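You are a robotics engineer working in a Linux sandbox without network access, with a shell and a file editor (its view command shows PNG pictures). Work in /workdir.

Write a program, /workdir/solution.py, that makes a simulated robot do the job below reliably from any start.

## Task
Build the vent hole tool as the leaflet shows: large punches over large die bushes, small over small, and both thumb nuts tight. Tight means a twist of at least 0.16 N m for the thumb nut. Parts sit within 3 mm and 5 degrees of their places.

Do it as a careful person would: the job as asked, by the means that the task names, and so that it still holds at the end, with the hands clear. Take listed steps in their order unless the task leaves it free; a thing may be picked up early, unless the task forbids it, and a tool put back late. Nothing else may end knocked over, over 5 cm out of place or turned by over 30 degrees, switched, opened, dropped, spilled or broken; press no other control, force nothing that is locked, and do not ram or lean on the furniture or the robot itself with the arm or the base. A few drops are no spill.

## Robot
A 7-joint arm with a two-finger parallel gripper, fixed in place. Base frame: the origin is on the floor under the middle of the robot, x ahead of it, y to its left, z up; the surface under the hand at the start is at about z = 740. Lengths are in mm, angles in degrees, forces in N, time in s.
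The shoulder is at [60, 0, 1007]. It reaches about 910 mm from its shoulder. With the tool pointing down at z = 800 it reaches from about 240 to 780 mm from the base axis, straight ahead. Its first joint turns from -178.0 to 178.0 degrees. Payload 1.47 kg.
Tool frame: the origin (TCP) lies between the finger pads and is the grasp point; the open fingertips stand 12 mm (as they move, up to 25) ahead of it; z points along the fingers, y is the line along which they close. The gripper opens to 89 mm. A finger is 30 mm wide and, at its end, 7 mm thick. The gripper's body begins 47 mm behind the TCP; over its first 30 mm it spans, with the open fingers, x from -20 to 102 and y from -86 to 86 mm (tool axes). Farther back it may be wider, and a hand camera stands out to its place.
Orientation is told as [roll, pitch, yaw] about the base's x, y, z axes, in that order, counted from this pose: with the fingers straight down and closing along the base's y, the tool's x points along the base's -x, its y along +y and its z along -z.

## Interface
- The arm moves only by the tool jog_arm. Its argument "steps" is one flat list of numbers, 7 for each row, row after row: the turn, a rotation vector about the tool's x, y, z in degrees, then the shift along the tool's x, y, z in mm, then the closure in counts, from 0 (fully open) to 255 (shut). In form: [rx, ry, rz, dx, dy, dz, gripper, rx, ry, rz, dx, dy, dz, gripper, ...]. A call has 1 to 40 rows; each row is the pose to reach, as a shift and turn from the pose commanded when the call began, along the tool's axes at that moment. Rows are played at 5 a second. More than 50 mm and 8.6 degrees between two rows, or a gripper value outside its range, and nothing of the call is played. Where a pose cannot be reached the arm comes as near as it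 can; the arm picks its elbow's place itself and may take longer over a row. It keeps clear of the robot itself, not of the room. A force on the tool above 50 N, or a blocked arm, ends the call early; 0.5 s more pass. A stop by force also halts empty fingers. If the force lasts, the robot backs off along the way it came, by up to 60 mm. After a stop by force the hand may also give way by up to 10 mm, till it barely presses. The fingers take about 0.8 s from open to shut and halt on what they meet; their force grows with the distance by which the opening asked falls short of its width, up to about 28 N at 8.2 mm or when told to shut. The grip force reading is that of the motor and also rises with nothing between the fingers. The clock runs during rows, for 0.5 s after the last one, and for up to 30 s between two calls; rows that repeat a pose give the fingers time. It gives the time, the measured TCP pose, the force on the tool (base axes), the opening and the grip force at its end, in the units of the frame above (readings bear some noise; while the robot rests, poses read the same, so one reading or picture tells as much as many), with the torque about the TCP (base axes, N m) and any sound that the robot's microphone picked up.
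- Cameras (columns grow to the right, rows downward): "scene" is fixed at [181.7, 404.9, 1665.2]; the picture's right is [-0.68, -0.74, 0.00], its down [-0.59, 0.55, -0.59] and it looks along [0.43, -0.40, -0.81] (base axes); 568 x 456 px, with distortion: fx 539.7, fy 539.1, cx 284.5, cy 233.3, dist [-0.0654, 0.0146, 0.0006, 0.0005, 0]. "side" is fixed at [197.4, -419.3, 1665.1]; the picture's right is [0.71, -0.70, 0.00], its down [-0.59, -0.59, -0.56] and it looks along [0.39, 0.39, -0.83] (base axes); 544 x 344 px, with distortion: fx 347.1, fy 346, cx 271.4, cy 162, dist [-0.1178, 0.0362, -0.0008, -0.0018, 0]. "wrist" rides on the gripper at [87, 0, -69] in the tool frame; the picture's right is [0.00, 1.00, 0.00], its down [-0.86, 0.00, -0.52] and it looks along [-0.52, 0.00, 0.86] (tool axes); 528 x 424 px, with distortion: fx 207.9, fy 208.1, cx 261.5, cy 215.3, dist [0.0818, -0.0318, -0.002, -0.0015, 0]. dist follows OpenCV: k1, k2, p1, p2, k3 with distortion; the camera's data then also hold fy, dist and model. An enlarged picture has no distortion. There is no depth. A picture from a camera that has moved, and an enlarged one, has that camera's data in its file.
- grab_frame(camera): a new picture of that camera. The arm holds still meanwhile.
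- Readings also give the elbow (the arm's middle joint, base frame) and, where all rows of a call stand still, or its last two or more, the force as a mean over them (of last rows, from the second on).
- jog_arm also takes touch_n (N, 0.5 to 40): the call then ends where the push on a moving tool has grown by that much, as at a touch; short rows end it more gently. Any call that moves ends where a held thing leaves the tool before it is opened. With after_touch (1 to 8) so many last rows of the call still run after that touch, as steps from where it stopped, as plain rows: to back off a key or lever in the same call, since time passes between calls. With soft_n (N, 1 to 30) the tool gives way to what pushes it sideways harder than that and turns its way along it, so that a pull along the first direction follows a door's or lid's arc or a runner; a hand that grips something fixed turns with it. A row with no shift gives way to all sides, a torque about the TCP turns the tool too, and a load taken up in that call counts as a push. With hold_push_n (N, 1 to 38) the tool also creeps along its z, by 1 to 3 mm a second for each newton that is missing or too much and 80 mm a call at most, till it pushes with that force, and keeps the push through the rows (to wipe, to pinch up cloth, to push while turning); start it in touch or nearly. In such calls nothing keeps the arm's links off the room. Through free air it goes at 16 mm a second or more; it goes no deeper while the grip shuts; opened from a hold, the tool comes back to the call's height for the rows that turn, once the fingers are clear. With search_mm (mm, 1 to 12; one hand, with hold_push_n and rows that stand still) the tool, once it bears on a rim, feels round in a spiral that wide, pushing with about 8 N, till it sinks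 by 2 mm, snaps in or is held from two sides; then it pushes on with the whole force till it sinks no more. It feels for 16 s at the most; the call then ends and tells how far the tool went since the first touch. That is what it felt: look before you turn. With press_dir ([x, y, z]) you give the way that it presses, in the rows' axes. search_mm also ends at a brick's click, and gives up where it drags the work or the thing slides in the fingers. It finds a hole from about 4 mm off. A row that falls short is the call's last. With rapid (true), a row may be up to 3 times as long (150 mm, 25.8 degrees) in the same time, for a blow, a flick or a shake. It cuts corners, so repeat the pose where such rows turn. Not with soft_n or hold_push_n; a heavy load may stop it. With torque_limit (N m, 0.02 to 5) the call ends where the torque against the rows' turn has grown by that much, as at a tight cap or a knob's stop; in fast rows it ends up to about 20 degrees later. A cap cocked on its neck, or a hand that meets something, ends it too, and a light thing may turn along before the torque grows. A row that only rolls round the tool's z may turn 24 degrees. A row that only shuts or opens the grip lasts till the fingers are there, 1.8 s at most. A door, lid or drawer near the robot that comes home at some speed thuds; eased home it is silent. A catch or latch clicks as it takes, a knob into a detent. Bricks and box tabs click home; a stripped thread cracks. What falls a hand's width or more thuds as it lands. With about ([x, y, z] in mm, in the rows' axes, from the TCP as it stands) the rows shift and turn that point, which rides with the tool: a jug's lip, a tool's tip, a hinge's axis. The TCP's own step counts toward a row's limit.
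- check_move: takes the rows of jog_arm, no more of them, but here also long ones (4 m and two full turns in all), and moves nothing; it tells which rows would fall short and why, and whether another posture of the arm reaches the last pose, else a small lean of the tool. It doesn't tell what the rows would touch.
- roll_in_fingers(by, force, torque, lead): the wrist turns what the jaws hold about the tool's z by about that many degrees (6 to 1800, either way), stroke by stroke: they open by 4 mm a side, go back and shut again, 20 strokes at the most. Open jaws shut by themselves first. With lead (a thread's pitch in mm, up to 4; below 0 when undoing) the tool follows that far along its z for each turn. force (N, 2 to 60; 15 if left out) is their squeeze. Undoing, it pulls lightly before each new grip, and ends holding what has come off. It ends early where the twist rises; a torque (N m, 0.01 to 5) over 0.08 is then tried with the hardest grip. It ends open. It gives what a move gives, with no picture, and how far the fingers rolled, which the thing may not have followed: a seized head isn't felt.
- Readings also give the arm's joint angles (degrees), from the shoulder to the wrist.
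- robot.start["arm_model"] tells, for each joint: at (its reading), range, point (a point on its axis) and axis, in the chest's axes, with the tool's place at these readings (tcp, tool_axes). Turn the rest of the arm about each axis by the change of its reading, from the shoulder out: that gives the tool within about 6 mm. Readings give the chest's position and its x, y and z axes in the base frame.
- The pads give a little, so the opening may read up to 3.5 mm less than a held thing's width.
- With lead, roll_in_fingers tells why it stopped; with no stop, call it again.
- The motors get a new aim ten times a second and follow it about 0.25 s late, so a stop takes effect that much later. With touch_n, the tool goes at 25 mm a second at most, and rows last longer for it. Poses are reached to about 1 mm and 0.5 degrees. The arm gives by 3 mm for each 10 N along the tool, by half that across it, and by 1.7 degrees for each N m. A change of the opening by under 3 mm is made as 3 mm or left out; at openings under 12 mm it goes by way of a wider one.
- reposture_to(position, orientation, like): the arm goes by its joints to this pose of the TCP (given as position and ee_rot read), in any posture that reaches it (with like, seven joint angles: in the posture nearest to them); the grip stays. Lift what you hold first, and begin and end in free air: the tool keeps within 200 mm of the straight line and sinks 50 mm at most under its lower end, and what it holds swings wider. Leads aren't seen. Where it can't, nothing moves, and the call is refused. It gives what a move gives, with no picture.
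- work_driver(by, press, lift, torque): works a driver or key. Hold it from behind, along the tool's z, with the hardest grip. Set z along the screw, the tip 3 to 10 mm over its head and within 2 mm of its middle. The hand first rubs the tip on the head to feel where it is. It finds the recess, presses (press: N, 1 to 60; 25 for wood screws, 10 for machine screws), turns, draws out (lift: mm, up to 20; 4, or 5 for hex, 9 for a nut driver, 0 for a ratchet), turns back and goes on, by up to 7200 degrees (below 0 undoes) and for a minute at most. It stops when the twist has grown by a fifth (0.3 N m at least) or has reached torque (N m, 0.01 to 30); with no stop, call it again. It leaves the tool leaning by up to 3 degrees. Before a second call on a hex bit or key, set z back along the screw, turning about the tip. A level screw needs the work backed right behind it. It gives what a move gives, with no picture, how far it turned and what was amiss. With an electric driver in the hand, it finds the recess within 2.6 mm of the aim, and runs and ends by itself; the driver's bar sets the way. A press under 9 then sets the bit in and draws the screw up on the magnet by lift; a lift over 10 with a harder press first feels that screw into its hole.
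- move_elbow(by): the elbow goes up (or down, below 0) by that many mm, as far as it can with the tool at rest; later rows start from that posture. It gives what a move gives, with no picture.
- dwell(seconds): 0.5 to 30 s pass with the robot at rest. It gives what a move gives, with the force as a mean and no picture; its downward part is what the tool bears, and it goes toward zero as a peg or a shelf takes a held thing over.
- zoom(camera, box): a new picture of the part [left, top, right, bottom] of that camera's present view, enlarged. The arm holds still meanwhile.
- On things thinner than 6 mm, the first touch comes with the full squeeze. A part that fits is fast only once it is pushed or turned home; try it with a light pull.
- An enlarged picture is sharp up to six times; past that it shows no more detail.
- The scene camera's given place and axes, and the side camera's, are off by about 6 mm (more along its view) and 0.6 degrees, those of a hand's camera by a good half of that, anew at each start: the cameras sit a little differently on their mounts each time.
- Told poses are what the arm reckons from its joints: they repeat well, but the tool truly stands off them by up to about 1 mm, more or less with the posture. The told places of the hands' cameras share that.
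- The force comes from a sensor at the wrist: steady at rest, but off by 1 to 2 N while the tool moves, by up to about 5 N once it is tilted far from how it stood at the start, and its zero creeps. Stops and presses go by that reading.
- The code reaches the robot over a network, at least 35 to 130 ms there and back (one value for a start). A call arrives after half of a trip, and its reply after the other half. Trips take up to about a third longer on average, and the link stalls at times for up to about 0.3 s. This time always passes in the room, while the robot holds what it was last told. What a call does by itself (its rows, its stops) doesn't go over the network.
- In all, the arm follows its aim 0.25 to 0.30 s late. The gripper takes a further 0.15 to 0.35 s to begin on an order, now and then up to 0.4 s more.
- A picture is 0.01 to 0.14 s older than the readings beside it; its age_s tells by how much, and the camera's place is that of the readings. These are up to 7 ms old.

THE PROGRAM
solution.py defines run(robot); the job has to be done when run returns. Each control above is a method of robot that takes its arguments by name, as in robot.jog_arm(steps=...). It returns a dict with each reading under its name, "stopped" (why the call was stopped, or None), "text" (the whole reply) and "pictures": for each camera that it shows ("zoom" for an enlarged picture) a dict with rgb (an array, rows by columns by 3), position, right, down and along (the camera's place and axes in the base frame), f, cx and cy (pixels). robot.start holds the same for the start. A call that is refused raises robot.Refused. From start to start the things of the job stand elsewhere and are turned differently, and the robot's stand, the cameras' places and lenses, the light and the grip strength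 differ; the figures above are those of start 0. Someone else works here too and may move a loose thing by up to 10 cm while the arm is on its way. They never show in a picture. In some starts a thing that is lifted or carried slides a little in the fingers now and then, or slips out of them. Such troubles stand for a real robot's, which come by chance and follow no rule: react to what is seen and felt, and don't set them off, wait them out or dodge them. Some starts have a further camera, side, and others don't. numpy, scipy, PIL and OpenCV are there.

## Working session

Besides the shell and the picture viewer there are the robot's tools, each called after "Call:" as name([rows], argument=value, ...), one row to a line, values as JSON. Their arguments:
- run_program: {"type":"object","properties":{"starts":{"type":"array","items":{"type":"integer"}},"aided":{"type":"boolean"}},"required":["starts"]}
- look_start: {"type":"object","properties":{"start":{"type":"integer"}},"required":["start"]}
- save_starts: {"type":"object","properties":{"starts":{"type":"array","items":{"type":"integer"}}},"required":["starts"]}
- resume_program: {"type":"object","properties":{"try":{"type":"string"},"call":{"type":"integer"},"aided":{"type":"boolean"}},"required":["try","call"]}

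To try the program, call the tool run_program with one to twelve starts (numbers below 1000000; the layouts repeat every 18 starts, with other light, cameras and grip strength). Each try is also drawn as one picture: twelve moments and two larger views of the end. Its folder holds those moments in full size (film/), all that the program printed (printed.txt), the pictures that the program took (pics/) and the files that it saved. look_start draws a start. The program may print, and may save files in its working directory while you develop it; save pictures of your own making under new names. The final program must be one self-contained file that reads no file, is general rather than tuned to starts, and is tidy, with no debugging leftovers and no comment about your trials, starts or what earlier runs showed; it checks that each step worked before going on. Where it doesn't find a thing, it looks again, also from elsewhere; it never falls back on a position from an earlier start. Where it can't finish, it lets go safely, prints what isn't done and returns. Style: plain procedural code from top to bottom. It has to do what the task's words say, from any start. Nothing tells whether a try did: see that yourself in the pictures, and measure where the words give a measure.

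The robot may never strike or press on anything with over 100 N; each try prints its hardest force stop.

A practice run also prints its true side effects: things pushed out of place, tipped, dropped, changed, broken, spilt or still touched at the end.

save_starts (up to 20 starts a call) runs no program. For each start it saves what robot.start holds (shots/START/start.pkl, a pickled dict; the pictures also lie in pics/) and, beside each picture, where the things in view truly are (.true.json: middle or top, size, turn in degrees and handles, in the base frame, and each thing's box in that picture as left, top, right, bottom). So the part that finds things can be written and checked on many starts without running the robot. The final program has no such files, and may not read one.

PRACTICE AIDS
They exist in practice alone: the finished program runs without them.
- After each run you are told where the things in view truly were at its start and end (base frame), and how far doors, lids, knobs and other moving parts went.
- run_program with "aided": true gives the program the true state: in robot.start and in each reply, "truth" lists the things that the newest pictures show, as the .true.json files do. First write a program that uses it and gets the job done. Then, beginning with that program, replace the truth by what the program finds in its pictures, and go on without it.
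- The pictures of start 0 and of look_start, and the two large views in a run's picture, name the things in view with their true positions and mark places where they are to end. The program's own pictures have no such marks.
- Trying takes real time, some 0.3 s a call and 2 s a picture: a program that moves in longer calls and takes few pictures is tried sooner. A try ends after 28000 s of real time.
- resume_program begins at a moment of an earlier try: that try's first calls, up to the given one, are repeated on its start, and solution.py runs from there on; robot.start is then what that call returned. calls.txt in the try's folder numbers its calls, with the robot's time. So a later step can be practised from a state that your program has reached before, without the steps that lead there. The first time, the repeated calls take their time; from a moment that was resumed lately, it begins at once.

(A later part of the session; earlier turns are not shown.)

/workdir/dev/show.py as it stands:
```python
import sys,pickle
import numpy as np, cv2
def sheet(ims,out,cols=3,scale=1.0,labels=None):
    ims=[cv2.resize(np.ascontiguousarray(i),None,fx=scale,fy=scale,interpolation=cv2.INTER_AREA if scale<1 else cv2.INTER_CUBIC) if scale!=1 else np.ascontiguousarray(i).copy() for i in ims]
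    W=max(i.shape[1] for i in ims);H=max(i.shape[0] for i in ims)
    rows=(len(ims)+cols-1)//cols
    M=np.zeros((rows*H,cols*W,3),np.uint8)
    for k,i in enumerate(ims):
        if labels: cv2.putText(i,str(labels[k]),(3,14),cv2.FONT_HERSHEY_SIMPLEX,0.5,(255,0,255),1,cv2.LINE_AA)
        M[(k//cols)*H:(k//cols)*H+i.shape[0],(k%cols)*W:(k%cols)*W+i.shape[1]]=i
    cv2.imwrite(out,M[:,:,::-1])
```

```bash
cd /workdir; cat src/30_vision.py src/35_models.py
```

```text
# ---------------------------------------------------------------- edges in pictures

def camera_of(view, mount=None):
    """Place and axes of the camera; mount is the measured shift and turn of it on its bracket."""
    mount = arm["mount"] if mount is None else mount
    p, axes = view["tool"]
    nominal = axes @ MOUNT_AXES
    return p + axes @ MOUNT_AT + nominal @ mount[:3], nominal @ cv2.Rodrigues(np.radians(mount[3:]))[0]


def project(view, points, mount=None):
    eye, axes = camera_of(view, mount)
    q = (points - eye) @ axes
    return q[..., :2] / np.maximum(q[..., 2:], 1.0) * view["f"] + view["centre"]


def sample(image, uv):
    flat = np.clip(uv.reshape(-1, 2), -1e4, 1e4).astype(np.float32)
    padded = np.resize(flat, (-(-len(flat) // 256), 256, 2))
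    values = cv2.remap(image, padded, None, cv2.INTER_LINEAR, borderMode=cv2.BORDER_CONSTANT)
    return values.reshape(-1, *image.shape[2:])[:len(flat)].reshape(uv.shape[:-1] + image.shape[2:])


def open_area(view):
    """1 where the picture isn't covered by the hand itself."""
    if "open" not in view:
        mask = np.zeros(view["rgb"].shape[:2], np.uint8)
        p, axes = view["tool"]
        for low, high in hand_boxes(view["gap"])[:-3]:
            corners = np.array(np.meshgrid(*zip(low - 1.5, high + 1.5))).reshape(3, -1).T
            corners[:, 2] = np.maximum(corners[:, 2], -75.0)
            hull = cv2.convexHull(np.clip(project(view, p + corners @ axes.T), -2e4, 2e4).astype(np.int32))
            cv2.fillConvexPoly(mask, hull, 1)
        mask[:3], mask[-3:], mask[:, :3], mask[:, -3:] = 1, 1, 1, 1
        view["open"] = 1.0 - mask.astype(np.float32)
    return view["open"]


def smooth(view):
    if "smooth" not in view:
        view["smooth"] = cv2.GaussianBlur(view["rgb"].astype(np.float32), (0, 0), 0.8)
    return view["smooth"]


def edge_field(image):
    """Edge strength, 0 to 1 and the same in light and shade, times (cos, sin) of twice the edge's angle."""
    gx, gy = cv2.Sobel(image, -1, 1, 0) / 8, cv2.Sobel(image, -1, 0, 1) / 8
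    field = np.dstack([(gx * gx - gy * gy).sum(2), 2 * (gx * gy).sum(2)])
    field /= ((cv2.GaussianBlur(image.mean(2), (0, 0), 2.0) + 20.0) ** 2)[..., None]
    return field / (np.linalg.norm(field, axis=2, keepdims=True) + 0.06 ** 2)


def edge_match(view, uv, normal):
    """How well the picture's edges lie along model edges with these normals, and which of them are in sight."""
    if "edges" not in view:
        view["edges"] = edge_field(smooth(view))
    a, b = normal[..., 0], normal[..., 1]
    field, seen = sample(view["edges"], uv), sample(open_area(view), uv)
    return seen * (field[..., 0] * (a * a - b * b) + field[..., 1] * 2 * a * b), seen


def project_edges(view, points, tangents):
    uv = project(view, points)
    step = project(view, points + 0.2 * tangents) - uv
    return uv, step[..., ::-1] * [-1, 1] / (np.linalg.norm(step, axis=-1, keepdims=True) + 1e-9)


def best_overlay(view, uv, normal, reach, sizes):
    """The model's edges, shifted and scaled as a whole to where they match the picture best."""
    steps = np.arange(-reach, reach + 1.0, 1.5)
    shifts = np.stack(np.meshgrid(steps, steps), -1).reshape(-1, 1, 2)
    scaled = [uv.mean(0) + size * (uv - uv.mean(0)) for size in sizes]
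    scores = np.array([edge_match(view, shape[::2] + shifts, normal[::2])[0].sum(1) for shape in scaled])
    size, shift = np.unravel_index(scores.argmax(), scores.shape)
    edge = scaled[size] + shifts[shift]
    return edge, sample(open_area(view), edge)


def nearest_edges(view, uv, normal, reach):
    """For each model point: the picture's edge next to it and a weight."""
    offsets = np.arange(-np.ceil(reach) - 1, np.ceil(reach) + 1.1, 0.5)
    profile = sample(smooth(view), uv[:, None] + offsets[None, :, None] * normal[:, None])
    slope = np.linalg.norm(profile[:, 2:] - profile[:, :-2], axis=2) / (profile.mean((1, 2))[:, None] + 15.0)
    left, middle, right, offsets = slope[:, :-2], slope[:, 1:-1], slope[:, 2:], offsets[2:-2]
    merit = np.minimum(middle, 0.2) * ((middle >= left) & (middle >= right)) * np.exp(-(offsets / reach) ** 2)
    pick = (np.arange(len(uv)), merit.argmax(1))
    left, middle, right = left[pick], middle[pick], right[pick]
    found = offsets[pick[1]] + np.clip(0.25 * (left - right) / np.minimum(left - 2 * middle + right, -1e-6), -0.5, 0.5)
    seen = np.minimum(sample(open_area(view), uv - reach * normal), sample(open_area(view), uv + reach * normal)) > 0.99
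    return uv + found[:, None] * normal, np.clip((middle - 0.025) / 0.1, 0, 1) * seen * (merit[pick] > 0)


def fit_edges(views, outline, place, start, reaches, calibrate=False):
    """Adjusts the values that place a model until its outline lies on the pictures' edges.

    outline(eye) gives the model's edges as seen from a point in its own frame, place(values) gives
    its origin and axes, reaches tell how far (mm) edges are sought in each round. Beyond 5 mm the
    outline is sought as a whole.
    """
    values, n = np.array(start, float), len(start)
    for reach in reaches:
        origin, axes = place(values)
        pairs = []
        for view in views:
            eye = camera_of(view)[0]
            points, tangents = outline((eye - origin) @ axes)
            scale = view["f"] / np.linalg.norm(eye - origin)
            uv, normal = project_edges(view, origin + points @ axes.T, tangents @ axes.T)
            if reach > 5.0:
                edge, weight = best_overlay(view, uv, normal, reach * scale, np.linspace(0.96, 1.04, 9) if calibrate else [1.0])
            else:
                edge, weight = nearest_edges(view, uv, normal, max(reach * scale, 1.5))
            keep = weight > 0
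            pairs.append((view, points[keep], edge[keep], normal[keep] * (weight[keep] / scale ** 0.5)[:, None]))
        if sum(len(pair[1]) for pair in pairs) < 12:
            break

        def misfit(x):
            origin, axes = place(x[:n])
            mount = x[n:] if calibrate else None
            terms = [((project(view, origin + points @ axes.T, mount) - edge) * normal).sum(1)
                     for view, points, edge, normal in pairs]
            return np.concatenate(terms + [0.02 * (x - first)])

        first = np.r_[values, arm["mount"]] if calibrate else values
        step = least_squares(lambda change: misfit(first + change), np.zeros(len(first)), loss="cauchy",
                             f_scale=max(0.4 * reach, 0.2), max_nfev=8).x
        values = (first + step)[:n]
        if calibrate:
            arm["mount"] = (first + step)[n:]
    return values


def support(views, outline, origin, axes):
    """The share of a placed model's outline that the pictures bear out; -1 if none shows it."""
    total, count = 0.0, 0.0
    for view in views:
        points, tangents = outline((camera_of(view)[0] - origin) @ axes)
        match, seen = edge_match(view, *project_edges(view, origin + points @ axes.T, tangents @ axes.T))
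        if seen.mean() > 0.2:
            total, count = total + match.sum(), count + seen.sum()
    return total / count if count else -1.0


def views_of(views, p):
    return [view for view in views if sample(open_area(view), project(view, p[None]))[0] > 0.5]


# ---------------------------------------------------------------- searching a level plane

def plane_edges(views, z, corner, shape, cell):
    """The mean edge field of the pictures on the plane at height z; rows run along x, columns along y."""
    total, weight = np.zeros(shape + (2,), np.float32), np.zeros(shape, np.float32)
    for view in views:
        eye, axes = camera_of(view)
        lens = np.array([[view["f"], 0, view["centre"][0]], [0, view["f"], view["centre"][1]], [0, 0, 1]])
        warp = lens @ axes.T @ np.column_stack([[0, cell, 0], [cell, 0, 0], at_height(corner, z) - eye])
        flags = cv2.INTER_LINEAR | cv2.WARP_INVERSE_MAP
        seen = cv2.erode(cv2.warpPerspective(open_area(view), warp, shape[::-1], flags=flags), np.ones((5, 5)))
        seen *= warp[2, 0] * np.arange(shape[1]) + warp[2, 1] * np.arange(shape[0])[:, None] + warp[2, 2] > 20
        x, y, w, h = cv2.boundingRect((seen > 0).astype(np.uint8))
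        if w and h:
            blur = 0.4 * cell * view["f"] / abs(eye[2] - z)
            source = cv2.GaussianBlur(smooth(view), (0, 0), blur) if blur > 0.7 else smooth(view)
            flat = cv2.warpPerspective(source, warp @ [[1, 0, x], [0, 1, y], [0, 0, 1]], (w, h), flags=flags)
            total[y:y + h, x:x + w] += edge_field(flat) * seen[y:y + h, x:x + w, None]
            weight += seen
    return total / np.maximum(weight, 1.0)[..., None]


def plane_match(field, points, tangents, cell):
    """The match of a flat outline with a plane's edge field, for every place of the outline's origin."""
    half = int(np.abs(points[:, :2]).max() / cell) + 3
    kernel = np.zeros((2 * half + 1, 2 * half + 1, 2), np.float32)
    a, b = tangents[:, 1], tangents[:, 0]
    low = np.floor(points[:, :2] / cell).astype(int)
    part = points[:, :2] / cell - low
    for i, j in ((0, 0), (0, 1), (1, 0), (1, 1)):
        share = np.abs(1 - i - part[:, 0]) * np.abs(1 - j - part[:, 1]) / len(points)
        np.add.at(kernel, (low[:, 0] + half + i, low[:, 1] + half + j), np.c_[b * b - a * a, -2 * a * b] * share[:, None])
    return sum(cv2.filter2D(field[..., k], -1, kernel[..., k], borderType=cv2.BORDER_CONSTANT) for k in (0, 1))


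def peaks(score, count, apart):
    score, found = score.copy(), []
    for _ in range(count):
        i, j = np.unravel_index(score.argmax(), score.shape)
        found.append((i, j, score[i, j]))
        score[max(i - apart, 0):i + apart + 1, max(j - apart, 0):j + apart + 1] = -1
    return found


# ---------------------------------------------------------------- outlines of the things

def ring(x, r, z, count=None):
    angle = np.linspace(0, 2 * np.pi, count or int(16 + 3 * r), endpoint=False)
    c, s = np.cos(angle), np.sin(angle)
    return np.c_[x + r * c, r * s, np.full(len(c), z)], np.c_[-s, c, 0 * c]


def segment(a, b, spacing=2.0):
    a, b = np.array(a, float), np.array(b, float)
    length = np.linalg.norm(b - a)
    count = max(int(length / spacing), 2)
    return a + np.outer((np.arange(count) + 0.5) / count, b - a), np.tile((b - a) / length, (count, 1))


def flanks(x, r, low, high, eye, spacing=2.0):
    """The two contour lines of an upright cylinder."""
    toward = np.arctan2(eye[1], eye[0] - x)
    spread = np.arccos(min(r / max(np.hypot(eye[0] - x, eye[1]), 1e-6), 1.0))
    feet = [(x + r * np.cos(a), r * np.sin(a)) for a in (toward - spread, toward + spread)]
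    return [segment((*foot, low), (*foot, high), spacing) for foot in feet]


def joined(pieces):
    return np.vstack([p for p, _ in pieces]), np.vstack([t for _, t in pieces])


def cylinder_outline(r, low, high, chamfers, eye, bore, inner_edges):
    """What shows of a chamfered cylinder: its contour and, with inner_edges, the near rim of the end in view."""
    sight = eye - [0, 0, (low + high) / 2]
    side_on = np.hypot(*sight[:2]) / np.linalg.norm(sight)
    pieces = []
    if side_on * (high - low) > 2.5 and np.hypot(*sight[:2]) > 2 * r:
        pieces += flanks(0.0, r, low + chamfers[0], high - chamfers[1], eye, 1.5 / side_on)
    for z, outward, chamfer in ((low, -1.0, chamfers[0]), (high, 1.0, chamfers[1])):
        points, tangents = ring(0.0, r, z - outward * chamfer)
        near = ((eye - points)[:, :2] * points[:, :2]).sum(1) / r > 0.12 * np.linalg.norm(sight)
        if outward * (eye[2] - z) <= 0:
            pieces.append((points[near], tangents[near]))
            continue
        shown = ~near | (inner_edges and chamfer != 0.5)
        pieces.append((points[shown], tangents[shown]))
        if inner_edges and chamfer:
            pieces.append((ring(0.0, r - chamfer, z, len(points))[0][near], tangents[near]))
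        if bore:
            pieces.append(ring(0.0, bore, z, 48))
    return joined(pieces)


def round_outline(kind, eye):
    shape = ROUND[kind]
    r, h, chamfer = shape["r"], shape["h"], shape["chamfer"]
    if "shank" not in shape:
        return cylinder_outline(r, 0.0, h, (chamfer, chamfer), eye, shape["bore"], True)
    neck = h - shape["head"]
    points, tangents = cylinder_outline(shape["shank"], 0.0, neck, (shape["point"], 0.0), eye, 0.0, False)
    shown = points[:, 2] < neck
    if eye[2] > neck:
        crossing = points + (eye - points) * ((neck - points[:, 2]) / (eye[2] - points[:, 2]))[:, None]
        shown &= np.hypot(crossing[:, 0], crossing[:, 1]) > r + 0.5
    return joined([(points[shown], tangents[shown]), cylinder_outline(r, neck, h, (0.3, chamfer), eye, 0.0, False)])


def oblong_top(kind):
    shape = OBLONG[kind]
    x, y, h = shape["l"] / 2, shape["w"] / 2, shape["h"]
    corners = [(-x, -y, h), (x, -y, h), (x, y, h), (-x, y, h)]
    sides = [segment(corners[k - 1], corners[k], 4.0 if k % 2 else 1.5) for k in range(4)]
    return joined(sides + [ring(at, r, h - depth) for at, r, depth in shape["holes"]])


def base_outline(eye):
    pieces = [oblong_top("base")]
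    for x in (-POST, POST):
        pieces += flanks(x, 5.95, 40.0, POST_SHOULDER - 2, eye, 3.0) + [ring(x, 3.0, POST_TIP)]
        pieces += flanks(x, 3.95, POST_SHOULDER + 3, POST_TIP - 2, eye)
    return joined(pieces)


def leaflet_outline():
    """The sheet's lower edge and sides, and the upright lines that frame its lowest drawings."""
    def on_sheet(x, s):
        return x, -s * np.sin(LEAFLET_LEAN), 2.0 + s * np.cos(LEAFLET_LEAN)
    half = LEAFLET_WIDTH / 2
    return joined([segment(on_sheet(-half, 0), on_sheet(half, 0), 8.0)]
                  + [segment(on_sheet(x, 3), on_sheet(x, 90), 3.0) for x in (-half, half)])


def outline_of(kind):
    if kind in ROUND:
        return lambda eye: round_outline(kind, eye)
    if kind == "base":
        return base_outline
    fixed = leaflet_outline() if kind == "leaflet" else oblong_top(kind)
    return lambda eye: fixed


def yawed(yaw):
    return np.column_stack([heading(yaw), heading(yaw + 90), UP])


def pose_on_table(kind, x, y, yaw=0.0, lying=False, z=TABLE):
    """Origin (middle of the foot) and axes of a thing. A lying round part points its top along yaw."""
    if not lying:
        return np.array([x, y, z]), yawed(yaw)
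    shape = ROUND[kind]
    foot = shape.get("shank", shape["r"])
    rise = np.arctan2(shape["r"] - foot, shape["h"] - shape.get("head", 0.0))
    axis = np.cos(rise) * heading(yaw) + np.sin(rise) * UP
    across = heading(yaw + 90)
    origin = np.array([x, y, z + foot * np.cos(rise)]) - shape["h"] / 2 * np.cos(rise) * heading(yaw)
    return origin, np.column_stack([np.cross(across, axis), across, axis])


def pose_of(thing):
    return pose_on_table(thing["kind"], thing["x"], thing["y"], thing["yaw"], thing["lying"], thing["z"])


def spot(thing):
    return np.array([thing["x"], thing["y"], thing["z"]])


def height_of(thing):
    if thing["kind"] in ROUND:
        return 2 * ROUND[thing["kind"]]["r"] if thing["lying"] else ROUND[thing["kind"]]["h"]
    return OBLONG[thing["kind"]]["h"] if thing["kind"] in OBLONG else 0.0


def width_of(kind):
    return 2 * ROUND[kind]["r"] if kind in ROUND else OBLONG[kind]["w"]


def top_of(thing):
    return spot(thing) + height_of(thing) * UP


def new_thing(kind, x, y, yaw=0.0, lying=False, z=TABLE):
    return {"kind": kind, "x": float(x), "y": float(y), "z": z, "yaw": float(yaw), "lying": lying, "support": 0.0}


def refine(views, thing, reaches, calibrate=False, free_height=False):
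    """Fits a thing's place to the pictures and notes how well they bear it out."""
    names = ["x", "y"] + ["yaw"] * (thing["lying"] or thing["kind"] not in ROUND) + ["z"] * free_height
    outline = outline_of(thing["kind"])
    values = fit_edges(views, outline, lambda v: pose_of({**thing, **dict(zip(names, v))}),
                       [thing[name] for name in names], reaches, calibrate)
    thing.update(zip(names, values))
    thing["support"] = support(views, outline, *pose_of(thing))
    return thing


def solids_of(thing):
    """A thing as boxes and cylinders: (origin, axes, half sizes, is a cylinder about its z)."""
    origin, axes = pose_of(thing)
    kind = thing["kind"]

    def solid(centre, half, is_round=False, turn=np.eye(3)):
        return origin + axes @ np.array(centre, float), axes @ turn, np.array(half, float), is_round

    if kind in ROUND:
        shape = ROUND[kind]
        return [solid((0, 0, shape["h"] / 2), (shape["r"], shape["r"], shape["h"] / 2), True)]
    if kind == "leaflet":
        back, high = LEAFLET_SLANT * np.sin(LEAFLET_LEAN), LEAFLET_SLANT * np.cos(LEAFLET_LEAN)
        half = (LEAFLET_WIDTH / 2 + 3, 5, LEAFLET_SLANT / 2 + 3)
        return [solid((0, -back / 2, high / 2), half, turn=Rotation.from_rotvec([LEAFLET_LEAN, 0, 0]).as_matrix()),
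                solid((0, -back, high / 4), (LEAFLET_WIDTH / 2 + 3, back / 2, high / 4))]
    shape = OBLONG[kind]
    solids = [solid((0, 0, shape["h"] / 2), (shape["l"] / 2, shape["w"] / 2, shape["h"] / 2))]
    if kind == "base":
        solids.append(solid((0, 0, 4.5), (123, 12, 4.5)))
        solids += [solid((x, 0, POST_TIP / 2), (6, 6, POST_TIP / 2), True) for x in (-POST, POST)]
    return solids


def distance_to(solid, points):
    """Signed distance of points from a solid."""
    origin, axes, half, is_round = solid
    q = np.abs((points - origin) @ axes)
    if is_round:
        excess = np.stack([np.hypot(q[..., 0], q[..., 1]) - half[0], q[..., 2] - half[2]], -1)
    else:
        excess = q - half
    return np.linalg.norm(np.maximum(excess, 0), axis=-1) + np.minimum(excess.max(-1), 0)


def distance_from(things, points):
    gaps = [distance_to(solid, points) for thing in things for solid in solids_of(thing)]
    return np.min(gaps, axis=0) if gaps else np.full(points.shape[:-1], 1e3)
```

```bash
cd /workdir; cat src/40_find.py src/50_world.py
```

```text
# ---------------------------------------------------------------- finding the things

def region_about(p, half, cell):
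    return np.array([p[0] - half, p[1] - half]), (int(2 * half / cell),) * 2, cell


def whole_table(cell):
    return np.array([200.0, -700.0]), (int(780 / cell), int(1560 / cell)), cell


def colour_seen(views, points):
    """Redness and yellowness of a patch, relative to the table's colour; glare is discounted."""
    tints = []
    for view in views:
        uv = project(view, points)
        seen = sample(open_area(view), uv) > 0.99
        if seen.mean() > 0.5:
            if "table" not in view:
                pixels = smooth(view)[::6, ::6][open_area(view)[::6, ::6] > 0]
                plain = pixels[np.ptp(pixels, axis=1) < 0.35 * pixels.max(1)]
                view["table"] = np.median(plain if len(plain) > 50 else pixels, axis=0) + 4.0
            r, g, b = (np.median(sample(smooth(view), uv[seen]), axis=0) + 4.0) / view["table"]
            tints.append((np.log(r / g), np.log(g / b)))
    return max(tints, key=lambda tint: np.hypot(*tint)) if tints else None


def colour_of(views, thing):
    origin, axes = pose_of(thing)
    if thing["kind"] not in ROUND:
        points = segment((-70, 13, height_of(thing)), (70, 13, height_of(thing)), 5.0)[0]
    elif thing["lying"]:
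        shape = ROUND[thing["kind"]]
        points = segment((-shape["r"], 0, shape["h"] - shape.get("head", shape["h"]) + 1), (-shape["r"], 0, shape["h"] - 1), 1.0)[0]
    else:
        shape = ROUND[thing["kind"]]
        points = ring(0.0, (shape["r"] + shape["bore"]) / 2, shape["h"])[0]
    tint = colour_seen(views, origin + points @ axes.T)
    thing["tint"] = tint  #DBG
    if tint is None:
        return None
    redness, yellowness = tint
    if yellowness < -0.2 and redness < -0.15:
        return "blue"
    if redness > 0.3 and redness > 1.3 * yellowness:
        return "red"
    return "yellow" if yellowness > 0.25 else "grey"


def find_oblong(views, kind, region, others=()):
    """The best place of the base, the rack or a bar in a region, or None."""
    corner, shape, cell = region
    field = plane_edges(views, TABLE + OBLONG[kind]["h"], corner, shape, cell)
    points, tangents = oblong_top(kind)
    guesses = []
    for yaw in np.arange(0.0, 180.0, 3.0):
        score = plane_match(field, points @ yawed(yaw).T, tangents @ yawed(yaw).T, cell)
        guesses += [(value, *(corner + cell * np.array([i, j])), yaw) for i, j, value in peaks(score, 3, int(40 / cell))]
    found = []
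    for _, x, y, yaw in sorted(guesses, reverse=True):
        p = np.array([x, y, TABLE + 5])
        if len(found) < 6 and distance_from(others, p) > 10 and all(np.hypot(x - t["x"], y - t["y"]) > 12 for t in found):
            shown = views_of(views, p + 70 * heading(yaw)) + views_of(views, p - 70 * heading(yaw))
            shown = [view for view in views if any(view is other for other in shown)]
            found += [refine(shown, new_thing(kind, x, y, yaw + turn), (5.0, 2.5, 1.2)) for turn in (0, 180)]
    if kind == "striker bar":
        found = [thing for thing in found if colour_of(views, thing) == "blue"]
    best = max(found, key=lambda thing: thing["support"], default=None)
    dbg("oblong", kind, [(round(t["x"]), round(t["y"]), round(t["yaw"]), round(float(t["support"]), 2)) for t in found])  #DBG
    return best if best and best["support"] > (0.25 if kind == "base" else 0.4) else None


def find_leaflet(views, others):
    corner, shape, cell = whole_table(3.0)
    field = plane_edges(views, TABLE + 2.0, corner, shape, cell)
    points, tangents = segment((-LEAFLET_WIDTH / 2, 0, 0), (LEAFLET_WIDTH / 2, 0, 0), 3.0)
    guesses = []
    for yaw in np.arange(30.0, 170.0, 1.0):
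        score = plane_match(field, points @ yawed(yaw).T, tangents @ yawed(yaw).T, cell)
        score[:int((600 - corner[0]) / cell)] = 0
        guesses += [(value, *(corner + cell * np.array([i, j])), yaw) for i, j, value in peaks(score, 3, 3)]
    points, tangents = leaflet_outline()
    tried = []
    for _, x, y, yaw in sorted(guesses, reverse=True)[:40]:
        origins = np.array([x, y, TABLE]) + np.outer(np.arange(-120.0, 121.0, 1.5), heading(yaw))
        placed, along = origins[:, None] + points @ yawed(yaw).T, tangents @ yawed(yaw).T
        match, seen = np.sum([edge_match(view, *project_edges(view, placed, along)) for view in views], axis=0)
        score = (match / np.maximum(seen, 1.0)).mean(1)
        tried.append((score.max(), *origins[score.argmax(), :2], yaw))
    found = [refine(views, new_thing("leaflet", x, y, yaw), (3.0, 1.5)) for _, x, y, yaw in sorted(tried, reverse=True)[:4]]
    dbg("leaflet", [(round(t["x"]), round(t["y"]), round(t["yaw"]), round(float(t["support"]), 2)) for t in found], np.array(sorted(tried, reverse=True)[:4])[:, 0])  #DBG
    found = [thing for thing in found if thing["support"] > 0.3 and distance_from(others, spot(thing)) > 20]
    return max(found, key=lambda thing: thing["support"], default=None)


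def hidden_by(things, eye, p):
    return distance_from(things, p + np.outer(np.arange(4.0, 300.0, 3.0), (eye - p) / np.linalg.norm(eye - p))).min() < 0


def find_round(views, region, others, least=0.36):
    """The round parts that stand upright in a region, clear of the other things, the surest first."""
    corner, shape, cell = region
    fields = {h: plane_edges(views, TABLE + h, corner, shape, cell) for h in {s["h"] for s in ROUND.values()}}
    guesses = []
    for kind, part in ROUND.items():
        circles = [ring(0.0, part["r"] - 0.3, 0.0, 60)] + ([ring(0.0, part["bore"], 0.0, 40)] if part["bore"] else [])
        score = plane_match(fields[part["h"]], *joined(circles), cell)
        for i, j, value in peaks(score, 40, int(8 / cell)):
            thing = new_thing(kind, *(corner + cell * np.array([i, j])))
            if value > 0.6 * least and 260 < radius(spot(thing)) < 920 and distance_from(others, spot(thing) + 2 * UP) > 0.7 * part.get("shank", part["r"]):
                shown = [v for v in views_of(views, top_of(thing)) if not hidden_by(others, camera_of(v)[0], top_of(thing))]
                if shown and colour_of(shown, thing) == part["colour"]:
                    guesses.append(refine(shown, thing, (1.2, 0.6)))
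    found = []
    for thing in sorted(guesses, key=lambda thing: -thing["support"]):
        shown = views_of(views, top_of(thing))
        taken = [other for other in found if np.hypot(thing["x"] - other["x"], thing["y"] - other["y"]) < 15
                 or np.mean([apart_in(view, thing, other) < 7 for view in shown] or [1]) > 0.4]
        if thing["support"] > least and not taken:
            found.append(thing)
        for other in taken: other.setdefault("rivals", []).append((thing["kind"], round(float(thing["support"]), 2)))  #DBG
    return found


def apart_in(view, thing, other):
    """How far (mm) the top of one part lies from the axis of another, as a picture shows them."""
    line = project(view, spot(other) + np.outer(np.linspace(0, height_of(other), 6), UP))
    scale = view["f"] / np.linalg.norm(camera_of(view)[0] - top_of(thing))
    return np.linalg.norm(line - project(view, top_of(thing)), axis=1).min() / scale


# ---------------------------------------------------------------- learning the table

def survey(robot, shift):
    """Pictures of the whole table from a row of places high above it."""
    arm["tag"] = "survey"  #DBG
    arm["grip"] = 0.0
    angles = np.array([-40.0, -20.0, 0.0, 20.0, 40.0, 58.0]) + shift
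    views = []
    for angle in angles if bearing(arm["aim"][0]) < 10 else angles[::-1]:
        travel(robot, polar(570.0 - 3.0 * abs(shift), angle, 1065.0), angle, 21.0)
        for reach, side in ((470.0, 0.0), (790.0, -120.0), (790.0, 120.0)):
            views.append(take_view(robot, polar(reach, angle, TABLE) + side * heading(angle + 90), 2.1))
    return views


def calibrate(robot, base):
    """Measures how the camera sits on the hand from several looks at the base, and with it the base's place."""
    arm["tag"] = "calib"  #DBG
    middle = top_of(base) + 20 * UP
    out = bearing(middle)
    along = out + (base["yaw"] - out) % 180.0
    views = []
    for yaw, tilt, distance in ((along - 180, 0, None), (along - 180, 27, 300), (out, 31, 340), (out, 5, 260),
                                (along, 27, 300), (along, 0, None)):
        p = pose_to_view(middle, yaw, tilt, distance) if distance else at_height(middle, 900.0)
        if reachable(p, yaw, tilt):
            travel(robot, p, yaw, tilt)
            views.append(take_view(robot, middle + (0 if distance else 25) * heading(yaw), 2.3 if distance else 1.9))
    refine(views, base, (14.0,), calibrate=True)
    refine(views, base, (6.0, 2.5, 1.5, 0.8, 0.5), calibrate=True, free_height=True)
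    dbg("base", brief(base), arm["mount"])  #DBG
    base["z"] = TABLE
    return base["support"] > 0.45


def take_stock(views):
    """Finds the rack, the leaflet and all loose parts in the pictures of a survey."""
    world["fixed"], world["loose"] = [world["base"]], []
    for kind in ("rack", "punch guide", "striker bar"):
        if not any(thing["kind"] == kind for thing in world["built"]):
            thing = find_oblong(views, kind, whole_table(3.0), all_things())
            world["fixed" if kind == "rack" else "loose"] += [thing] if thing else []
    world["leaflet"] = world.get("leaflet") or find_leaflet(views, all_things())
    world["fixed"] += [world["leaflet"]] if world["leaflet"] else []
    world["loose"] += find_round(views, whole_table(1.0), all_things())
    world["known"] = True
    dbg("stock", [brief(t) for t in world["fixed"] + world["loose"]])  #DBG


def look_over_table(robot):
    world["surveys"] += 1
    return survey(robot, (0.0, 7.0, -7.0, 3.0, -11.0)[(world["surveys"] - 1) % 5])


def learn_table(robot):
    for _ in range(3):
        views = look_over_table(robot)
        base = find_oblong(views, "base", whole_table(3.0))
        if base:
            world["base"], world["leaflet"] = base, find_leaflet(views, [base])
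            world["fixed"] = [thing for thing in (base, world["leaflet"]) if thing]
            if calibrate(robot, base):
                world["leaflet"] = None
                take_stock(views)
                return True
            arm["mount"] = np.zeros(6)
    return False


def look_closely(robot, thing):
    """Looks at a loose part from above and fits its kind and place. False if it isn't there."""
    arm["tag"] = "look " + thing["kind"]  #DBG
    target, out = top_of(thing), bearing(spot(thing))
    solids = solids_near(target)
    ways = [(tilt, turn) for tilt in np.arange(9.0, 58.0, 8.0) for turn in np.arange(-90.0, 91.0, 22.5)]
    for tilt, turn in sorted(ways, key=lambda way: abs(way[0] - 25.0) + 0.1 * abs(way[1]))+ [(25.0, 0.0)]:
        p = pose_to_view(target, out + turn, tilt, 250.0)
        if reachable(p, out + turn, tilt) and clearance(hand_points(89), p, tool_axes(out + turn, tilt), solids, 20.0) >= 20.0:
            break
    travel(robot, p, out + turn, tilt)
    kind = thing["kind"]
    view = take_view(robot, target, 6.0 if kind in ROUND else 2.0)
    if kind in ROUND:
        rivals = [dict(thing, kind=other) for other in ROUND if ROUND[other]["colour"] == ROUND[kind]["colour"]]
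    else:
        rivals = [dict(thing, yaw=thing["yaw"] + turn) for turn in (0.0, 180.0)]
    rivals = sorted((refine([view], rival, (8.0, 1.5, 0.8, 0.5)) for rival in rivals), key=lambda rival: -rival["support"])
    dbg(" look", brief(thing), "->", [brief(t) for t in rivals[:2]])  #DBG
    thing.update(rivals[0])
    return thing["support"] > 0.45


def brief(t): return "%s %.1f,%.1f,%.1f y%.1f%s s%.2f" % (t["kind"], t["x"], t["y"], t["z"], t["yaw"], " LYING" * t["lying"], t["support"])  #DBG
```

```bash
cd /workdir; cat src/60_hand.py src/70_pick.py
```

```text
# ---------------------------------------------------------------- room for the hand

def box_points(low, high, spacing):
    lines = [np.linspace(a, b, int(np.ceil((b - a) / spacing)) + 1) for a, b in zip(low, high)]
    grid = np.array(np.meshgrid(*lines)).reshape(3, -1).T
    return grid[(grid == low).any(1) | (grid == high).any(1)]


@lru_cache(maxsize=None)
def hand_points(gap):
    """Points on the hand's surface, in the tool frame."""
    return np.vstack([box_points(low, high, 3.0 if high[2] > 0 else 7.0 if high[2] > -70 else 14.0)
                      for low, high in hand_boxes(gap)])


def held_points():
    """Points on a box around the held part, in the tool frame."""
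    if arm["held"] is None:
        return np.zeros((0, 3))
    kind, origin, axes = arm["held"]
    half = solids_of(new_thing(kind, 0, 0))[0][2]
    return origin + (box_points(-half, half, 7.0) + half[2] * UP) @ axes.T


def all_things():
    return world["fixed"] + world["built"] + world["loose"]


def solids_near(p, but=None, within=300.0):
    solids = [solid for thing in all_things() if thing is not but for solid in solids_of(thing)]
    return [solid for solid in solids if distance_to(solid, p) < within]


def clearance(points, p, axes, solids, most=12.0):
    """The least distance of points that ride with the tool from the solids, counted up to most."""
    placed = p + points @ axes.T
    low, high, least = placed.min(0), placed.max(0), most
    for solid in solids:
        origin, turn, half, _ = solid
        extent = np.abs(turn) @ half + most
        if np.all(origin + extent > low) and np.all(origin - extent < high):
            near = placed[placed[:, 2] < origin[2] + extent[2]]
            near = near[np.all(np.abs(near - origin) < extent, axis=1)]
            if len(near):
                least = min(least, distance_to(solid, near).min())
    return least


def raised(pose, z):
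    """The pose lifted to z, and drawn in as far as the arm's reach needs."""
    p, yaw, tilt = pose
    p = at_height(p, max(z, p[2]))
    while stretch(p, tool_axes(yaw, tilt)) > 645.0 and radius(p) > 300.0:
        p = p - 3.0 * heading(bearing(p))
    return p, yaw, tilt


def travel(robot, p, yaw, tilt=0.0):
    """Goes to a pose, as high above the things as the hand and what it holds need."""
    start, goal = aimed_pose(), (p, yaw, tilt)
    points = np.vstack([hand_points(round(arm["reply"]["finger_gap"])), held_points()])
    solids = solids_near(p, within=2000.0)
    ways = []
    for z in (0.0, 830.0, 865.0, 905.0, 950.0, 1000.0, 1060.0):
        stops = [start] + [raised(pose, z) for pose in (start, goal) if pose[0][2] < z - 3] + [goal]
        shortfall = 0.0
        for q, axes in (pose for a, b in zip(stops, stops[1:]) for pose in path(a, b, 12.0)):
            wanted = min(12.0, 1.0 + 0.15 * min(np.linalg.norm((q - end[0])[:2]) + 2 * abs(wrap(yaw_and_tilt(axes)[0] - end[1]))
                                                for end in (start, goal)))
            shortfall = max(shortfall, wanted - clearance(points, q, axes, solids), stretch(q, axes) - 647.0,
                            200.0 - radius(q - 247.0 * axes[:, 2]))
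        ways.append((shortfall, z, stops))
        if shortfall <= 0:
            break
    shortfall, z, stops = min(ways, key=lambda way: way[:2])
    if shortfall > 0: dbg("   travel short", shortfall, z, start, goal)  #DBG
    return play(robot, [pose for a, b in zip(stops, stops[1:]) for pose in path(a, b)])


# ---------------------------------------------------------------- picking up and setting down

PAD_HALF = 15.5
SPARE = 6.0


def pose_with_tips_at(point, yaw, tilt, slide, gap):
    """The tool pose that puts the fingertips' edge, slide mm from its middle, at a point."""
    return point - tool_axes(yaw, tilt) @ [slide, 0.0, tip_ahead(gap)], yaw, tilt


def lowest_edge(tilt, slide):
    """The least height of that place on the edge, with the fingers' lower corners clear of the table."""
    return 1.7 + (PAD_HALF + np.sign(tilt) * slide) * abs(np.sin(np.radians(tilt)))


def grasp_options(thing):
    """Ways to take a thing: (cost, fit for assembly, the edge's place, yaw, tilt, slide)."""
    kind, foot, out = thing["kind"], spot(thing), bearing(spot(thing))
    height, grip = height_of(thing), heights_of(kind)[2]
    if kind in OBLONG:
        for yaw in (thing["yaw"], thing["yaw"] + 180.0):
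            for shift in (0.0, -6.0, 6.0):
                yield 0.2 * abs(shift), True, foot + grip * UP + shift * heading(yaw), yaw, 0.0, 0.0
            for tilt in (0.0, 10.0, 20.0, 30.0, 40.0, 48.0, -10.0, -20.0):
                slide = -np.sign(tilt) * min(0.6 * abs(tilt), 13.0)
                for shift in (0.0, -8.0, 8.0, -16.0, 16.0):
                    yield (6.0 + 0.1 * abs(tilt) + 0.3 * abs(shift), False,
                           foot + lowest_edge(tilt, slide) * UP + shift * heading(yaw), yaw, tilt, slide)
        return
    for turn in np.arange(-157.5, 158.0, 7.5):
        for slide in (0.0,) if kind == "thumb nut" else (0.0, -3.0, 3.0, -6.0, 6.0):
            yield 0.4 * abs(slide) + 0.006 * abs(turn), True, foot + grip * UP, out + turn, 0.0, slide
        for tilt in (0.0, 12.0, 24.0, 34.0, 42.0, 50.0) if abs(turn) < 100 else (0.0,):
            for slide in (-13.0, -9.0, -5.0, 0.0, 5.0, 9.0):
                for overlap in {min(most, height - lowest_edge(tilt, slide)) for most in (14.0, 9.0, 5.0)}:
                    off_middle = abs(slide + 0.5 * overlap * np.sin(np.radians(tilt)))
                    if overlap > 4.2 and off_middle < 12.0:
                        yield (6.0 + 0.06 * tilt + 0.15 * off_middle + 0.4 * max(10.0 - overlap, 0) + 0.006 * abs(turn), False,
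                               foot + (height - overlap) * UP, out + turn, tilt, slide)


def plan_grasp(thing):
    """The best grasp that the arm reaches and the neighbours leave room for: (pose, fit for assembly), or None."""
    width = width_of(thing["kind"])
    points = np.vstack([hand_points(width + SPARE), hand_points(width)])
    solids = solids_near(spot(thing), thing)
    best, best_score = None, -np.inf
    for cost, final, point, yaw, tilt, slide in sorted(grasp_options(thing), key=lambda option: option[0]):
        if 6.0 - cost <= best_score:
            break
        p = pose_with_tips_at(point, yaw, tilt, slide, width)[0]
        if reachable(p, yaw, tilt) and reachable(p + 40 * UP, yaw, tilt):
            room = clearance(points, p, tool_axes(yaw, tilt), solids, 6.0)
            if room > 1.5 and room - cost > best_score:
                best, best_score = ((p, yaw, tilt), final), room - cost
                arm["why"] = (round(room, 1), round(cost, 1), round(wrap(yaw - bearing(p))), tilt, slide, round(point[2] - TABLE, 1), final)  #DBG
    return best


def holding():
    return arm["held"] is not None and abs(arm["reply"]["finger_gap"] + 1.5 - width_of(arm["held"][0])) < 3.5


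def held_pose():
    """Origin and axes of the held part in the base frame."""
    p, axes = told_pose()
    return p + axes @ arm["held"][1], axes @ arm["held"][2]


def view_of_part(robot, kind, origin, axes):
    """An enlarged picture of a part that lies in or just under the hand."""
    if kind in ROUND:
        return take_view(robot, origin + ROUND[kind]["h"] / 2 * axes[:, 2], 4.0)
    return take_view(robot, origin + 55.0 * heading(aimed_pose()[1]), 1.7)


def fit_held(view, reaches, free):
    """The held part's place in the fingers as a picture shows it, and how well that is borne out.

    The part may have shifted along the table (free = 1), or in any way that the pads allow (free = 3).
    """
    kind, origin, axes = arm["held"]
    p, tool = view["tool"]
    level = tool.T @ heading(yaw_and_tilt(tool)[0])
    pivot = np.array([0.0, 0.0, 20.0])

    def in_hand(values):
        along, up, pitch = np.r_[values, 0.0, 0.0][:3]
        turn = cv2.Rodrigues(np.radians([0.0, pitch, 0.0]))[0]
        return pivot + turn @ (origin - pivot) + along * level + up * tool[2], turn @ axes

    def place(values):
        moved, turned = in_hand(values)
        return p + tool @ moved, tool @ turned

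    values = fit_edges([view], outline_of(kind), place, np.zeros(free), reaches)
    return (kind, *in_hand(values)), support([view], outline_of(kind), *place(values)), values




def pick_up(robot, thing, pose):
    """Takes a part and lifts it clear of the table. False if it isn't where it was, or isn't held."""
    p, yaw, tilt = pose
    kind = thing["kind"]
    width = width_of(kind)
    lowest = (p + hand_points(width) @ tool_axes(yaw, tilt).T)[:, 2].min()
    above = max(top_of(thing)[2] + 12.0 - lowest, 20.0)
    arm["grip"] = counts(width + SPARE)
    if travel(robot, p + above * UP, yaw, tilt):
        return False
    arm["tag"] = "hover " + kind  #DBG
    seen = refine([view_of_part(robot, kind, *pose_of(thing))], dict(thing), (6.0, 1.0, 0.5))
    dbg(" hover", arm["why"], spot(seen) - spot(thing), "yaw %.1f s%.2f" % (seen["yaw"] - thing["yaw"], seen["support"]), "err", told_pose()[0] - arm["aim"][0])  #DBG
    if seen["support"] < 0.3 or np.linalg.norm(spot(seen) - spot(thing)) > 2.5:
        return False
    if (steer(robot, p + (above - 4.0) * UP, yaw, tilt) or lower_to(robot, arm["aim"][0][2] - above + 7.0, 4.5, touch_n=4.0)
            or steer(robot, p, yaw, tilt)):
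        rise_by(robot, above)
        return False
    set_gap(robot, 0.0)
    at, axes = told_pose()
    origin, turned = pose_of(thing)
    lean = axes.T @ turned
    lean[1], lean[:, 1] = 0.0, 0.0
    if kind in ROUND and not thing["lying"]:
        lean[:, 0] = np.cross([0.0, 1.0, 0.0], lean[:, 2])
    lean[:, 1] = np.cross(lean[:, 2], lean[:, 0])
    arm["held"] = (kind, axes.T @ (origin - at) * [1.0, 0.0, 1.0], lean / np.linalg.norm(lean, axis=0))
    arm["tag"] = "taken " + kind  #DBG
    view = view_of_part(robot, kind, *held_pose())
    held, borne_out, values = fit_held(view, (1.5, 0.8, 0.4), 1)
    dbg(" taken gap %.1f" % arm["reply"]["finger_gap"], "err", at - p, values, "s%.2f" % borne_out, "free", fit_held(view, (1.5, 0.8, 0.4), 3)[2])  #DBG
    if not holding() or borne_out < 0.3:
        let_go(robot, above)
        return False
    arm["held"] = held
    arm["as_seen"] = fit_held(view, (0.8, 0.4), 3)[0]
    world["loose"].remove(thing)
    rise_by(robot, 30.0, 12.0)
    return holding()


def let_go(robot, rise):
    set_gap(robot, width_of(arm["held"][0]) + SPARE)
    hold_still(robot, 1)
    arm["held"] = None
    rise_by(robot, rise, 12.0)


def check_grip(robot):
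    """Looks at the held part and notes where it has slid to. Returns how far it slid, or None if it is gone."""
    if not holding():
        return None
    kind = arm["held"][0]
    arm["tag"] = "held " + kind  #DBG
    view = view_of_part(robot, kind, *held_pose())
    now, borne_out, values = fit_held(view, (8.0, 2.0, 1.0, 0.5, 0.4), 3)
    p, tool = view["tool"]
    corners = solids_of(new_thing(kind, 0, 0))[0][2] * [[1, 0, 0], [-1, 0, 0], [1, 0, 2], [-1, 0, 2]]
    before, after = (project(view, p + (origin + corners @ axes.T) @ tool.T) for _, origin, axes in (arm["as_seen"], now))
    slid = np.linalg.norm(after - before, axis=1)[sample(np.ones(view["rgb"].shape[:2]), before) > 0].max(initial=0.0) * 140.0 / view["f"]
    dbg(" held", values, "s%.2f slid %.2f gap %.1f" % (borne_out, slid, arm["reply"]["finger_gap"]))  #DBG
    if slid > 0.5 and borne_out > 0.3:
        arm["held"] = arm["as_seen"] = now
    return slid


def pose_to_stand(foot, yaw):
    """The tool pose in which the held part stands upright with its foot at a point."""
    _, origin, axes = arm["held"]
    tilt = np.degrees(np.arctan2(axes[0, 2], -axes[2, 2]))
    return foot - tool_axes(yaw, tilt) @ origin, yaw, tilt


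def free_place():
    """A pose for standing the held part on a clear piece of table, within easy reach: (foot, yaw)."""
    kind = arm["held"][0]
    seen = cv2.convexHull(np.float32(world["on_table"]))
    feet = np.array([polar(r, angle, TABLE) for r in np.arange(300.0, 661.0, 15.0) for angle in np.arange(-60.0, 70.0, 2.0)])
    feet = feet[[cv2.pointPolygonTest(seen, (float(x), float(y)), True) > -20.0 for x, y, _ in feet]]
    length = np.linspace(-95.0, 95.0, 9) if kind in OBLONG else np.zeros(1)
    options = []
    for turn in (0.0, 30.0, -30.0, 60.0, -60.0, 90.0, -90.0):
        yaws = np.array([bearing(foot) + turn for foot in feet])
        line = feet[:, None] + length[:, None] * np.array([heading(yaw) for yaw in yaws])[:, None]
        room = distance_from(all_things(), line + 3 * UP).min(1) - width_of(kind) / 2
        score = np.minimum(room, 45.0) - 0.03 * np.linalg.norm(feet - arm["aim"][0], axis=1) - 0.02 * abs(turn)
        options += zip(score, feet, yaws)
    points = np.vstack([hand_points(width_of(kind) + SPARE), held_points()])
    for _, foot, yaw in sorted(options, key=lambda option: -option[0]):
        p, _, tilt = pose_to_stand(foot, yaw)
        if reachable(p, yaw, tilt) and clearance(points, p, tool_axes(yaw, tilt), solids_near(p)) > 8.0:
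            return foot, yaw
    return options[0][1:]


def set_down(robot):
    """Stands the held part on the table, where it can be taken from straight above."""
    foot, yaw = free_place()
    travel(robot, *pose_to_stand(foot + 25.0 * UP, yaw))
    if check_grip(robot) is None:
        return False
    move(robot, *pose_to_stand(foot + 8.0 * UP, yaw), step=6.0, touch_n=4.0)
    lower_to(robot, arm["aim"][0][2] - 12.0, 1.5, touch_n=3.0)
    origin, axes = held_pose()
    thing = new_thing(arm["held"][0], origin[0], origin[1], np.degrees(np.arctan2(axes[1, 0], axes[0, 0])))
    dbg(" set down", brief(thing), origin[2])  #DBG
    let_go(robot, 35.0)
    world["loose"].append(dict(thing, support=1.0))
    return True
```

```bash
cd /workdir; cat src/80_build.py; cat dev/lg.sh; cat dev/lv.py
```

```text
# ---------------------------------------------------------------- building

def job_steps():
    """The parts in the leaflet's order, each at its place on the base."""
    base = world["base"]
    posts = (-POST, POST)
    parts = ([(size + " die bush", x) for x, size in SEATS] + [("brass spacer", x) for x in posts] + [("punch guide", 0.0)]
             + [(size + " spring sleeve", x) for x, size in SEATS] + [(size + " punch", x) for x, size in SEATS]
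             + [("striker bar", 0.0)] + [("buffer ring", x) for x in posts] + [("thumb nut", x) for x in posts])
    return [new_thing(kind, *(spot(base) + x * heading(base["yaw"]))[:2], base["yaw"], z=TABLE + heights_of(kind)[0])
            for kind, x in parts]


def plan_fitting(seat):
    """How to turn the hand for this seat, and how far above it the hand has to stop: (yaw, height), or None."""
    kind, _, axes = arm["held"]
    width = width_of(kind)
    if kind == "punch guide":
        yaws = [seat["yaw"] + (0.0 if axes[0, 0] > 0 else 180.0)]
    else:
        yaws = seat["yaw"] + np.arange(0.0, 360.0, 7.5 if kind in ROUND else 180.0)
    points = np.vstack([hand_points(width + SPARE), hand_points(width)])
    solids = solids_near(spot(seat))
    for height in np.arange(0.0, 20.0, 2.0) if kind == "brass spacer" else (0.0, 1.5):
        options = []
        for yaw in yaws:
            p, _, tilt = pose_to_stand(spot(seat) + height * UP, yaw)
            if reachable(p, yaw, tilt) and abs(tilt) < 10.0:
                tool = tool_axes(yaw, tilt)
                room = clearance(points, p, tool, solids, 5.0)
                beside = clearance(points, p + 4.0 * UP, tool, solids, 8.0)
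                if room > (2.0 if kind == "brass spacer" else 0.3):
                    sight = np.linspace(p + tool @ MOUNT_AT, p + tool @ [20.0, 0.0, 5.0], 20) + 20.0 * UP
                    hidden = max(14.0 - distance_from([world["base"]], sight).min(), 0.0) if heights_of(kind)[1] < POST_TIP else 0.0
                    options.append((room + beside - hidden - 0.01 * abs(wrap(yaw - bearing(p))), yaw))
        if options:
            return max(options)[1], height
    return None


def work_in(robot, seat, goal):
    """Lowers the held part from just over the work until its foot is at the goal's height."""
    kind = seat["kind"]
    on_post = heights_of(kind)[1] == POST_TIP
    tolerance = 1.0 if "sleeve" in kind else 2.0
    beyond = 3.0 if goal[2] == seat["z"] else 0.0
    for help_ in ({}, {"hold_push_n": 6.0}, {"hold_push_n": 10.0, "search_mm": 2.5}, {"hold_push_n": 12.0}):
        if help_:
            hold_still(robot, 5, **help_)
            arm["aim"] = told_pose()
            dbg("  help", help_, held_pose()[0] - goal, arm["reply"]["ft_force"], arm["reply"]["stopped"])  #DBG
        left = held_pose()[0][2] - goal[2]
        if left > tolerance:
            lower_to(robot, arm["aim"][0][2] - left - beyond, 3.5 if on_post else 1.5, touch_n=6.0)
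        dbg("  down", held_pose()[0] - goal, arm["reply"]["ft_force"], arm["reply"]["ee_rot"])  #DBG
        if not holding() or held_pose()[0][2] - goal[2] < tolerance:
            return holding()
    return False


def line_up(robot, seat):
    """Brings the held part to just over where it enters. Returns the foot's goal, or None."""
    entry = at_height(spot(seat), TABLE + heights_of(seat["kind"])[1])
    for _ in range(3):
        plan = plan_fitting(seat)
        if plan is None:
            return None
        yaw, height = plan
        travel(robot, *pose_to_stand(entry + 12.0 * UP, yaw))
        slid = check_grip(robot)
        if slid is None:
            return None
        if slid <= 0.5:
            for above in (7.0, 3.0):
                dbg("  steer", held_pose()[0] - entry, "yaw %.0f" % wrap(yaw - seat["yaw"]), height)  #DBG
                steer(robot, *pose_to_stand(entry + above * UP, yaw))
            dbg("  lined up", held_pose()[0] - entry, arm["reply"]["ee_rot"])  #DBG
            return spot(seat) + height * UP
    return None


def is_seated(robot, seat):
    arm["tag"] = "seated " + seat["kind"]  #DBG
    seen = refine([view_of_part(robot, seat["kind"], *pose_of(seat))], dict(seat), (6.0, 1.0, 0.5))
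    dbg(" seated", spot(seen) - spot(seat), "s%.2f" % seen["support"])  #DBG
    return seen["support"] > 0.2 and np.linalg.norm(spot(seen) - spot(seat)) < 2.5


def screw_on(robot, seat):
    """Runs the held nut down the thread and tightens it."""
    lower_to(robot, arm["aim"][0][2] - 10.0, 1.0, touch_n=4.0)
    dbg("  nut touch", held_pose()[0] - spot(seat), arm["reply"]["text"])  #DBG
    for _ in range(4):
        reply = take_reply(robot.roll_in_fingers(by=1800, force=15, torque=0.22, lead=1.25))
        arm["aim"] = told_pose()
        dbg("  roll", held_pose()[0] - spot(seat), reply["text"])  #DBG
        if reply["stopped"]:
            break
    return True


def fit_part(robot, seat):
    """Puts the held part on its seat, lets go and checks it."""
    entry = TABLE + heights_of(seat["kind"])[1]
    for _ in range(2):
        goal = line_up(robot, seat)
        if goal is None:
            return False
        fitted = screw_on(robot, seat) if seat["kind"] == "thumb nut" else work_in(robot, seat, goal)
        rise = max(entry + 12.0 - held_pose()[0][2], 25.0)
        if fitted:
            let_go(robot, rise)
            return is_seated(robot, seat) or True
        rise_by(robot, rise, 6.0)
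    return False


def do_step(robot, seat):
    """One try at a step: find the part, take it and fit it."""
    kind = seat["kind"]
    if not world["known"] or not any(thing["kind"] == kind for thing in world["loose"]):
        take_stock(look_over_table(robot))
    choice = [thing for thing in world["loose"] if thing["kind"] == kind]
    if not choice:
        return False
    thing = max(choice, key=lambda thing: thing["support"])
    if not look_closely(robot, thing):
        world["known"] = False
        return False
    grasp = plan_grasp(thing) if thing["kind"] == kind else None
    if grasp is None:
        dbg(" no grasp")  #DBG
        return False
    if pick_up(robot, thing, grasp[0]) and grasp[1] and fit_part(robot, seat):
        return True
    if not (holding() and set_down(robot)):
        arm["held"], world["known"] = None, False
    return False


def build(robot):
    """Returns the steps that are left undone."""
    steps = job_steps()
    world["on_table"] = [spot(thing)[:2] for thing in all_things() if thing["support"] > 0.55]
    for number, seat in enumerate(steps):
        if number < len(world["built"]): continue  #DBG
        dbg("STEP", number, seat["kind"], "call", robot.count)  #DBG
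        pickle.dump((arm, world), open("state%02d.pkl" % number, "wb"))  #DBG
        if not any(do_step(robot, seat) for _ in range(5)):
            return [step["kind"] for step in steps[number:]]
        world["built"].append(seat)
    return []


def run(robot):
    arm.update(reply=robot.start, lens=robot.start["pictures"]["wrist"], grip=0.0, held=None, mount=np.zeros(6))
    arm["aim"] = told_pose()
    world.update(fixed=[], built=[], loose=[], surveys=0, known=False)
    reposture(robot, polar(570.0, -40.0, 1065.0), -40.0, 21.0)
    undone = build(robot) if learn_table(robot) else ["everything: the base was not found"]
    if undone:
        print("Not done:", ", ".join(undone))
    p, yaw, tilt = aimed_pose()
    travel(robot, *raised((p, yaw, tilt), 1000.0))
#!/bin/bash
# lg.sh run from to [filter-out]
sed 's/stopped in row [0-9]*: the force on the tool changed by as much as was asked; the commanded pose now lies on the row.s line, as far along as the tool got/TOUCH/; s/np.float64//g; s/out of reach, approached as far as the arm can//' /workdir/runs/$1/dbg.txt | awk -v a=${2:-0} -v b=${3:-99999} '{ if ($1+0>0) t=$1+0; if (t>=a && t<=b) print }' | grep -v "${4:-oblong\|leaflet \[\|steer\|stock}" | cut -c1-${W:-210}
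import sys,pickle,numpy as np,cv2
from show import sheet
def load(run):
    L=pickle.load(open(f'/workdir/runs/{run}/log.pkl','rb'))
    for l in L:
        if l['rgb'].ndim<3: l['rgb']=cv2.imdecode(l['rgb'],1)
    return L
def bright(im,g=0.7): return (255*(im/255)**g).astype(np.uint8)
def at(L,t): return min(L,key=lambda l:abs(l['time']-t))
if __name__=='__main__':
    # lv.py run:t1,t2 run:t ... [cols] [scale]
    ims=[];lab=[];o=[]
    for a in sys.argv[1:]:
        if ':' not in a: o.append(float(a)); continue
        r,ts=a.split(':');L=load(r)
        for t in ts.split(','):
            l=at(L,float(t));ims.append(bright(l['rgb']));lab.append('%s %.0f %s'%(r[4:],l['time'],l['tag']))
    sheet(ims,'/workdir/pics/a.png',int(o[0]) if o else 4,o[1] if len(o)>1 else 0.75,lab)
```

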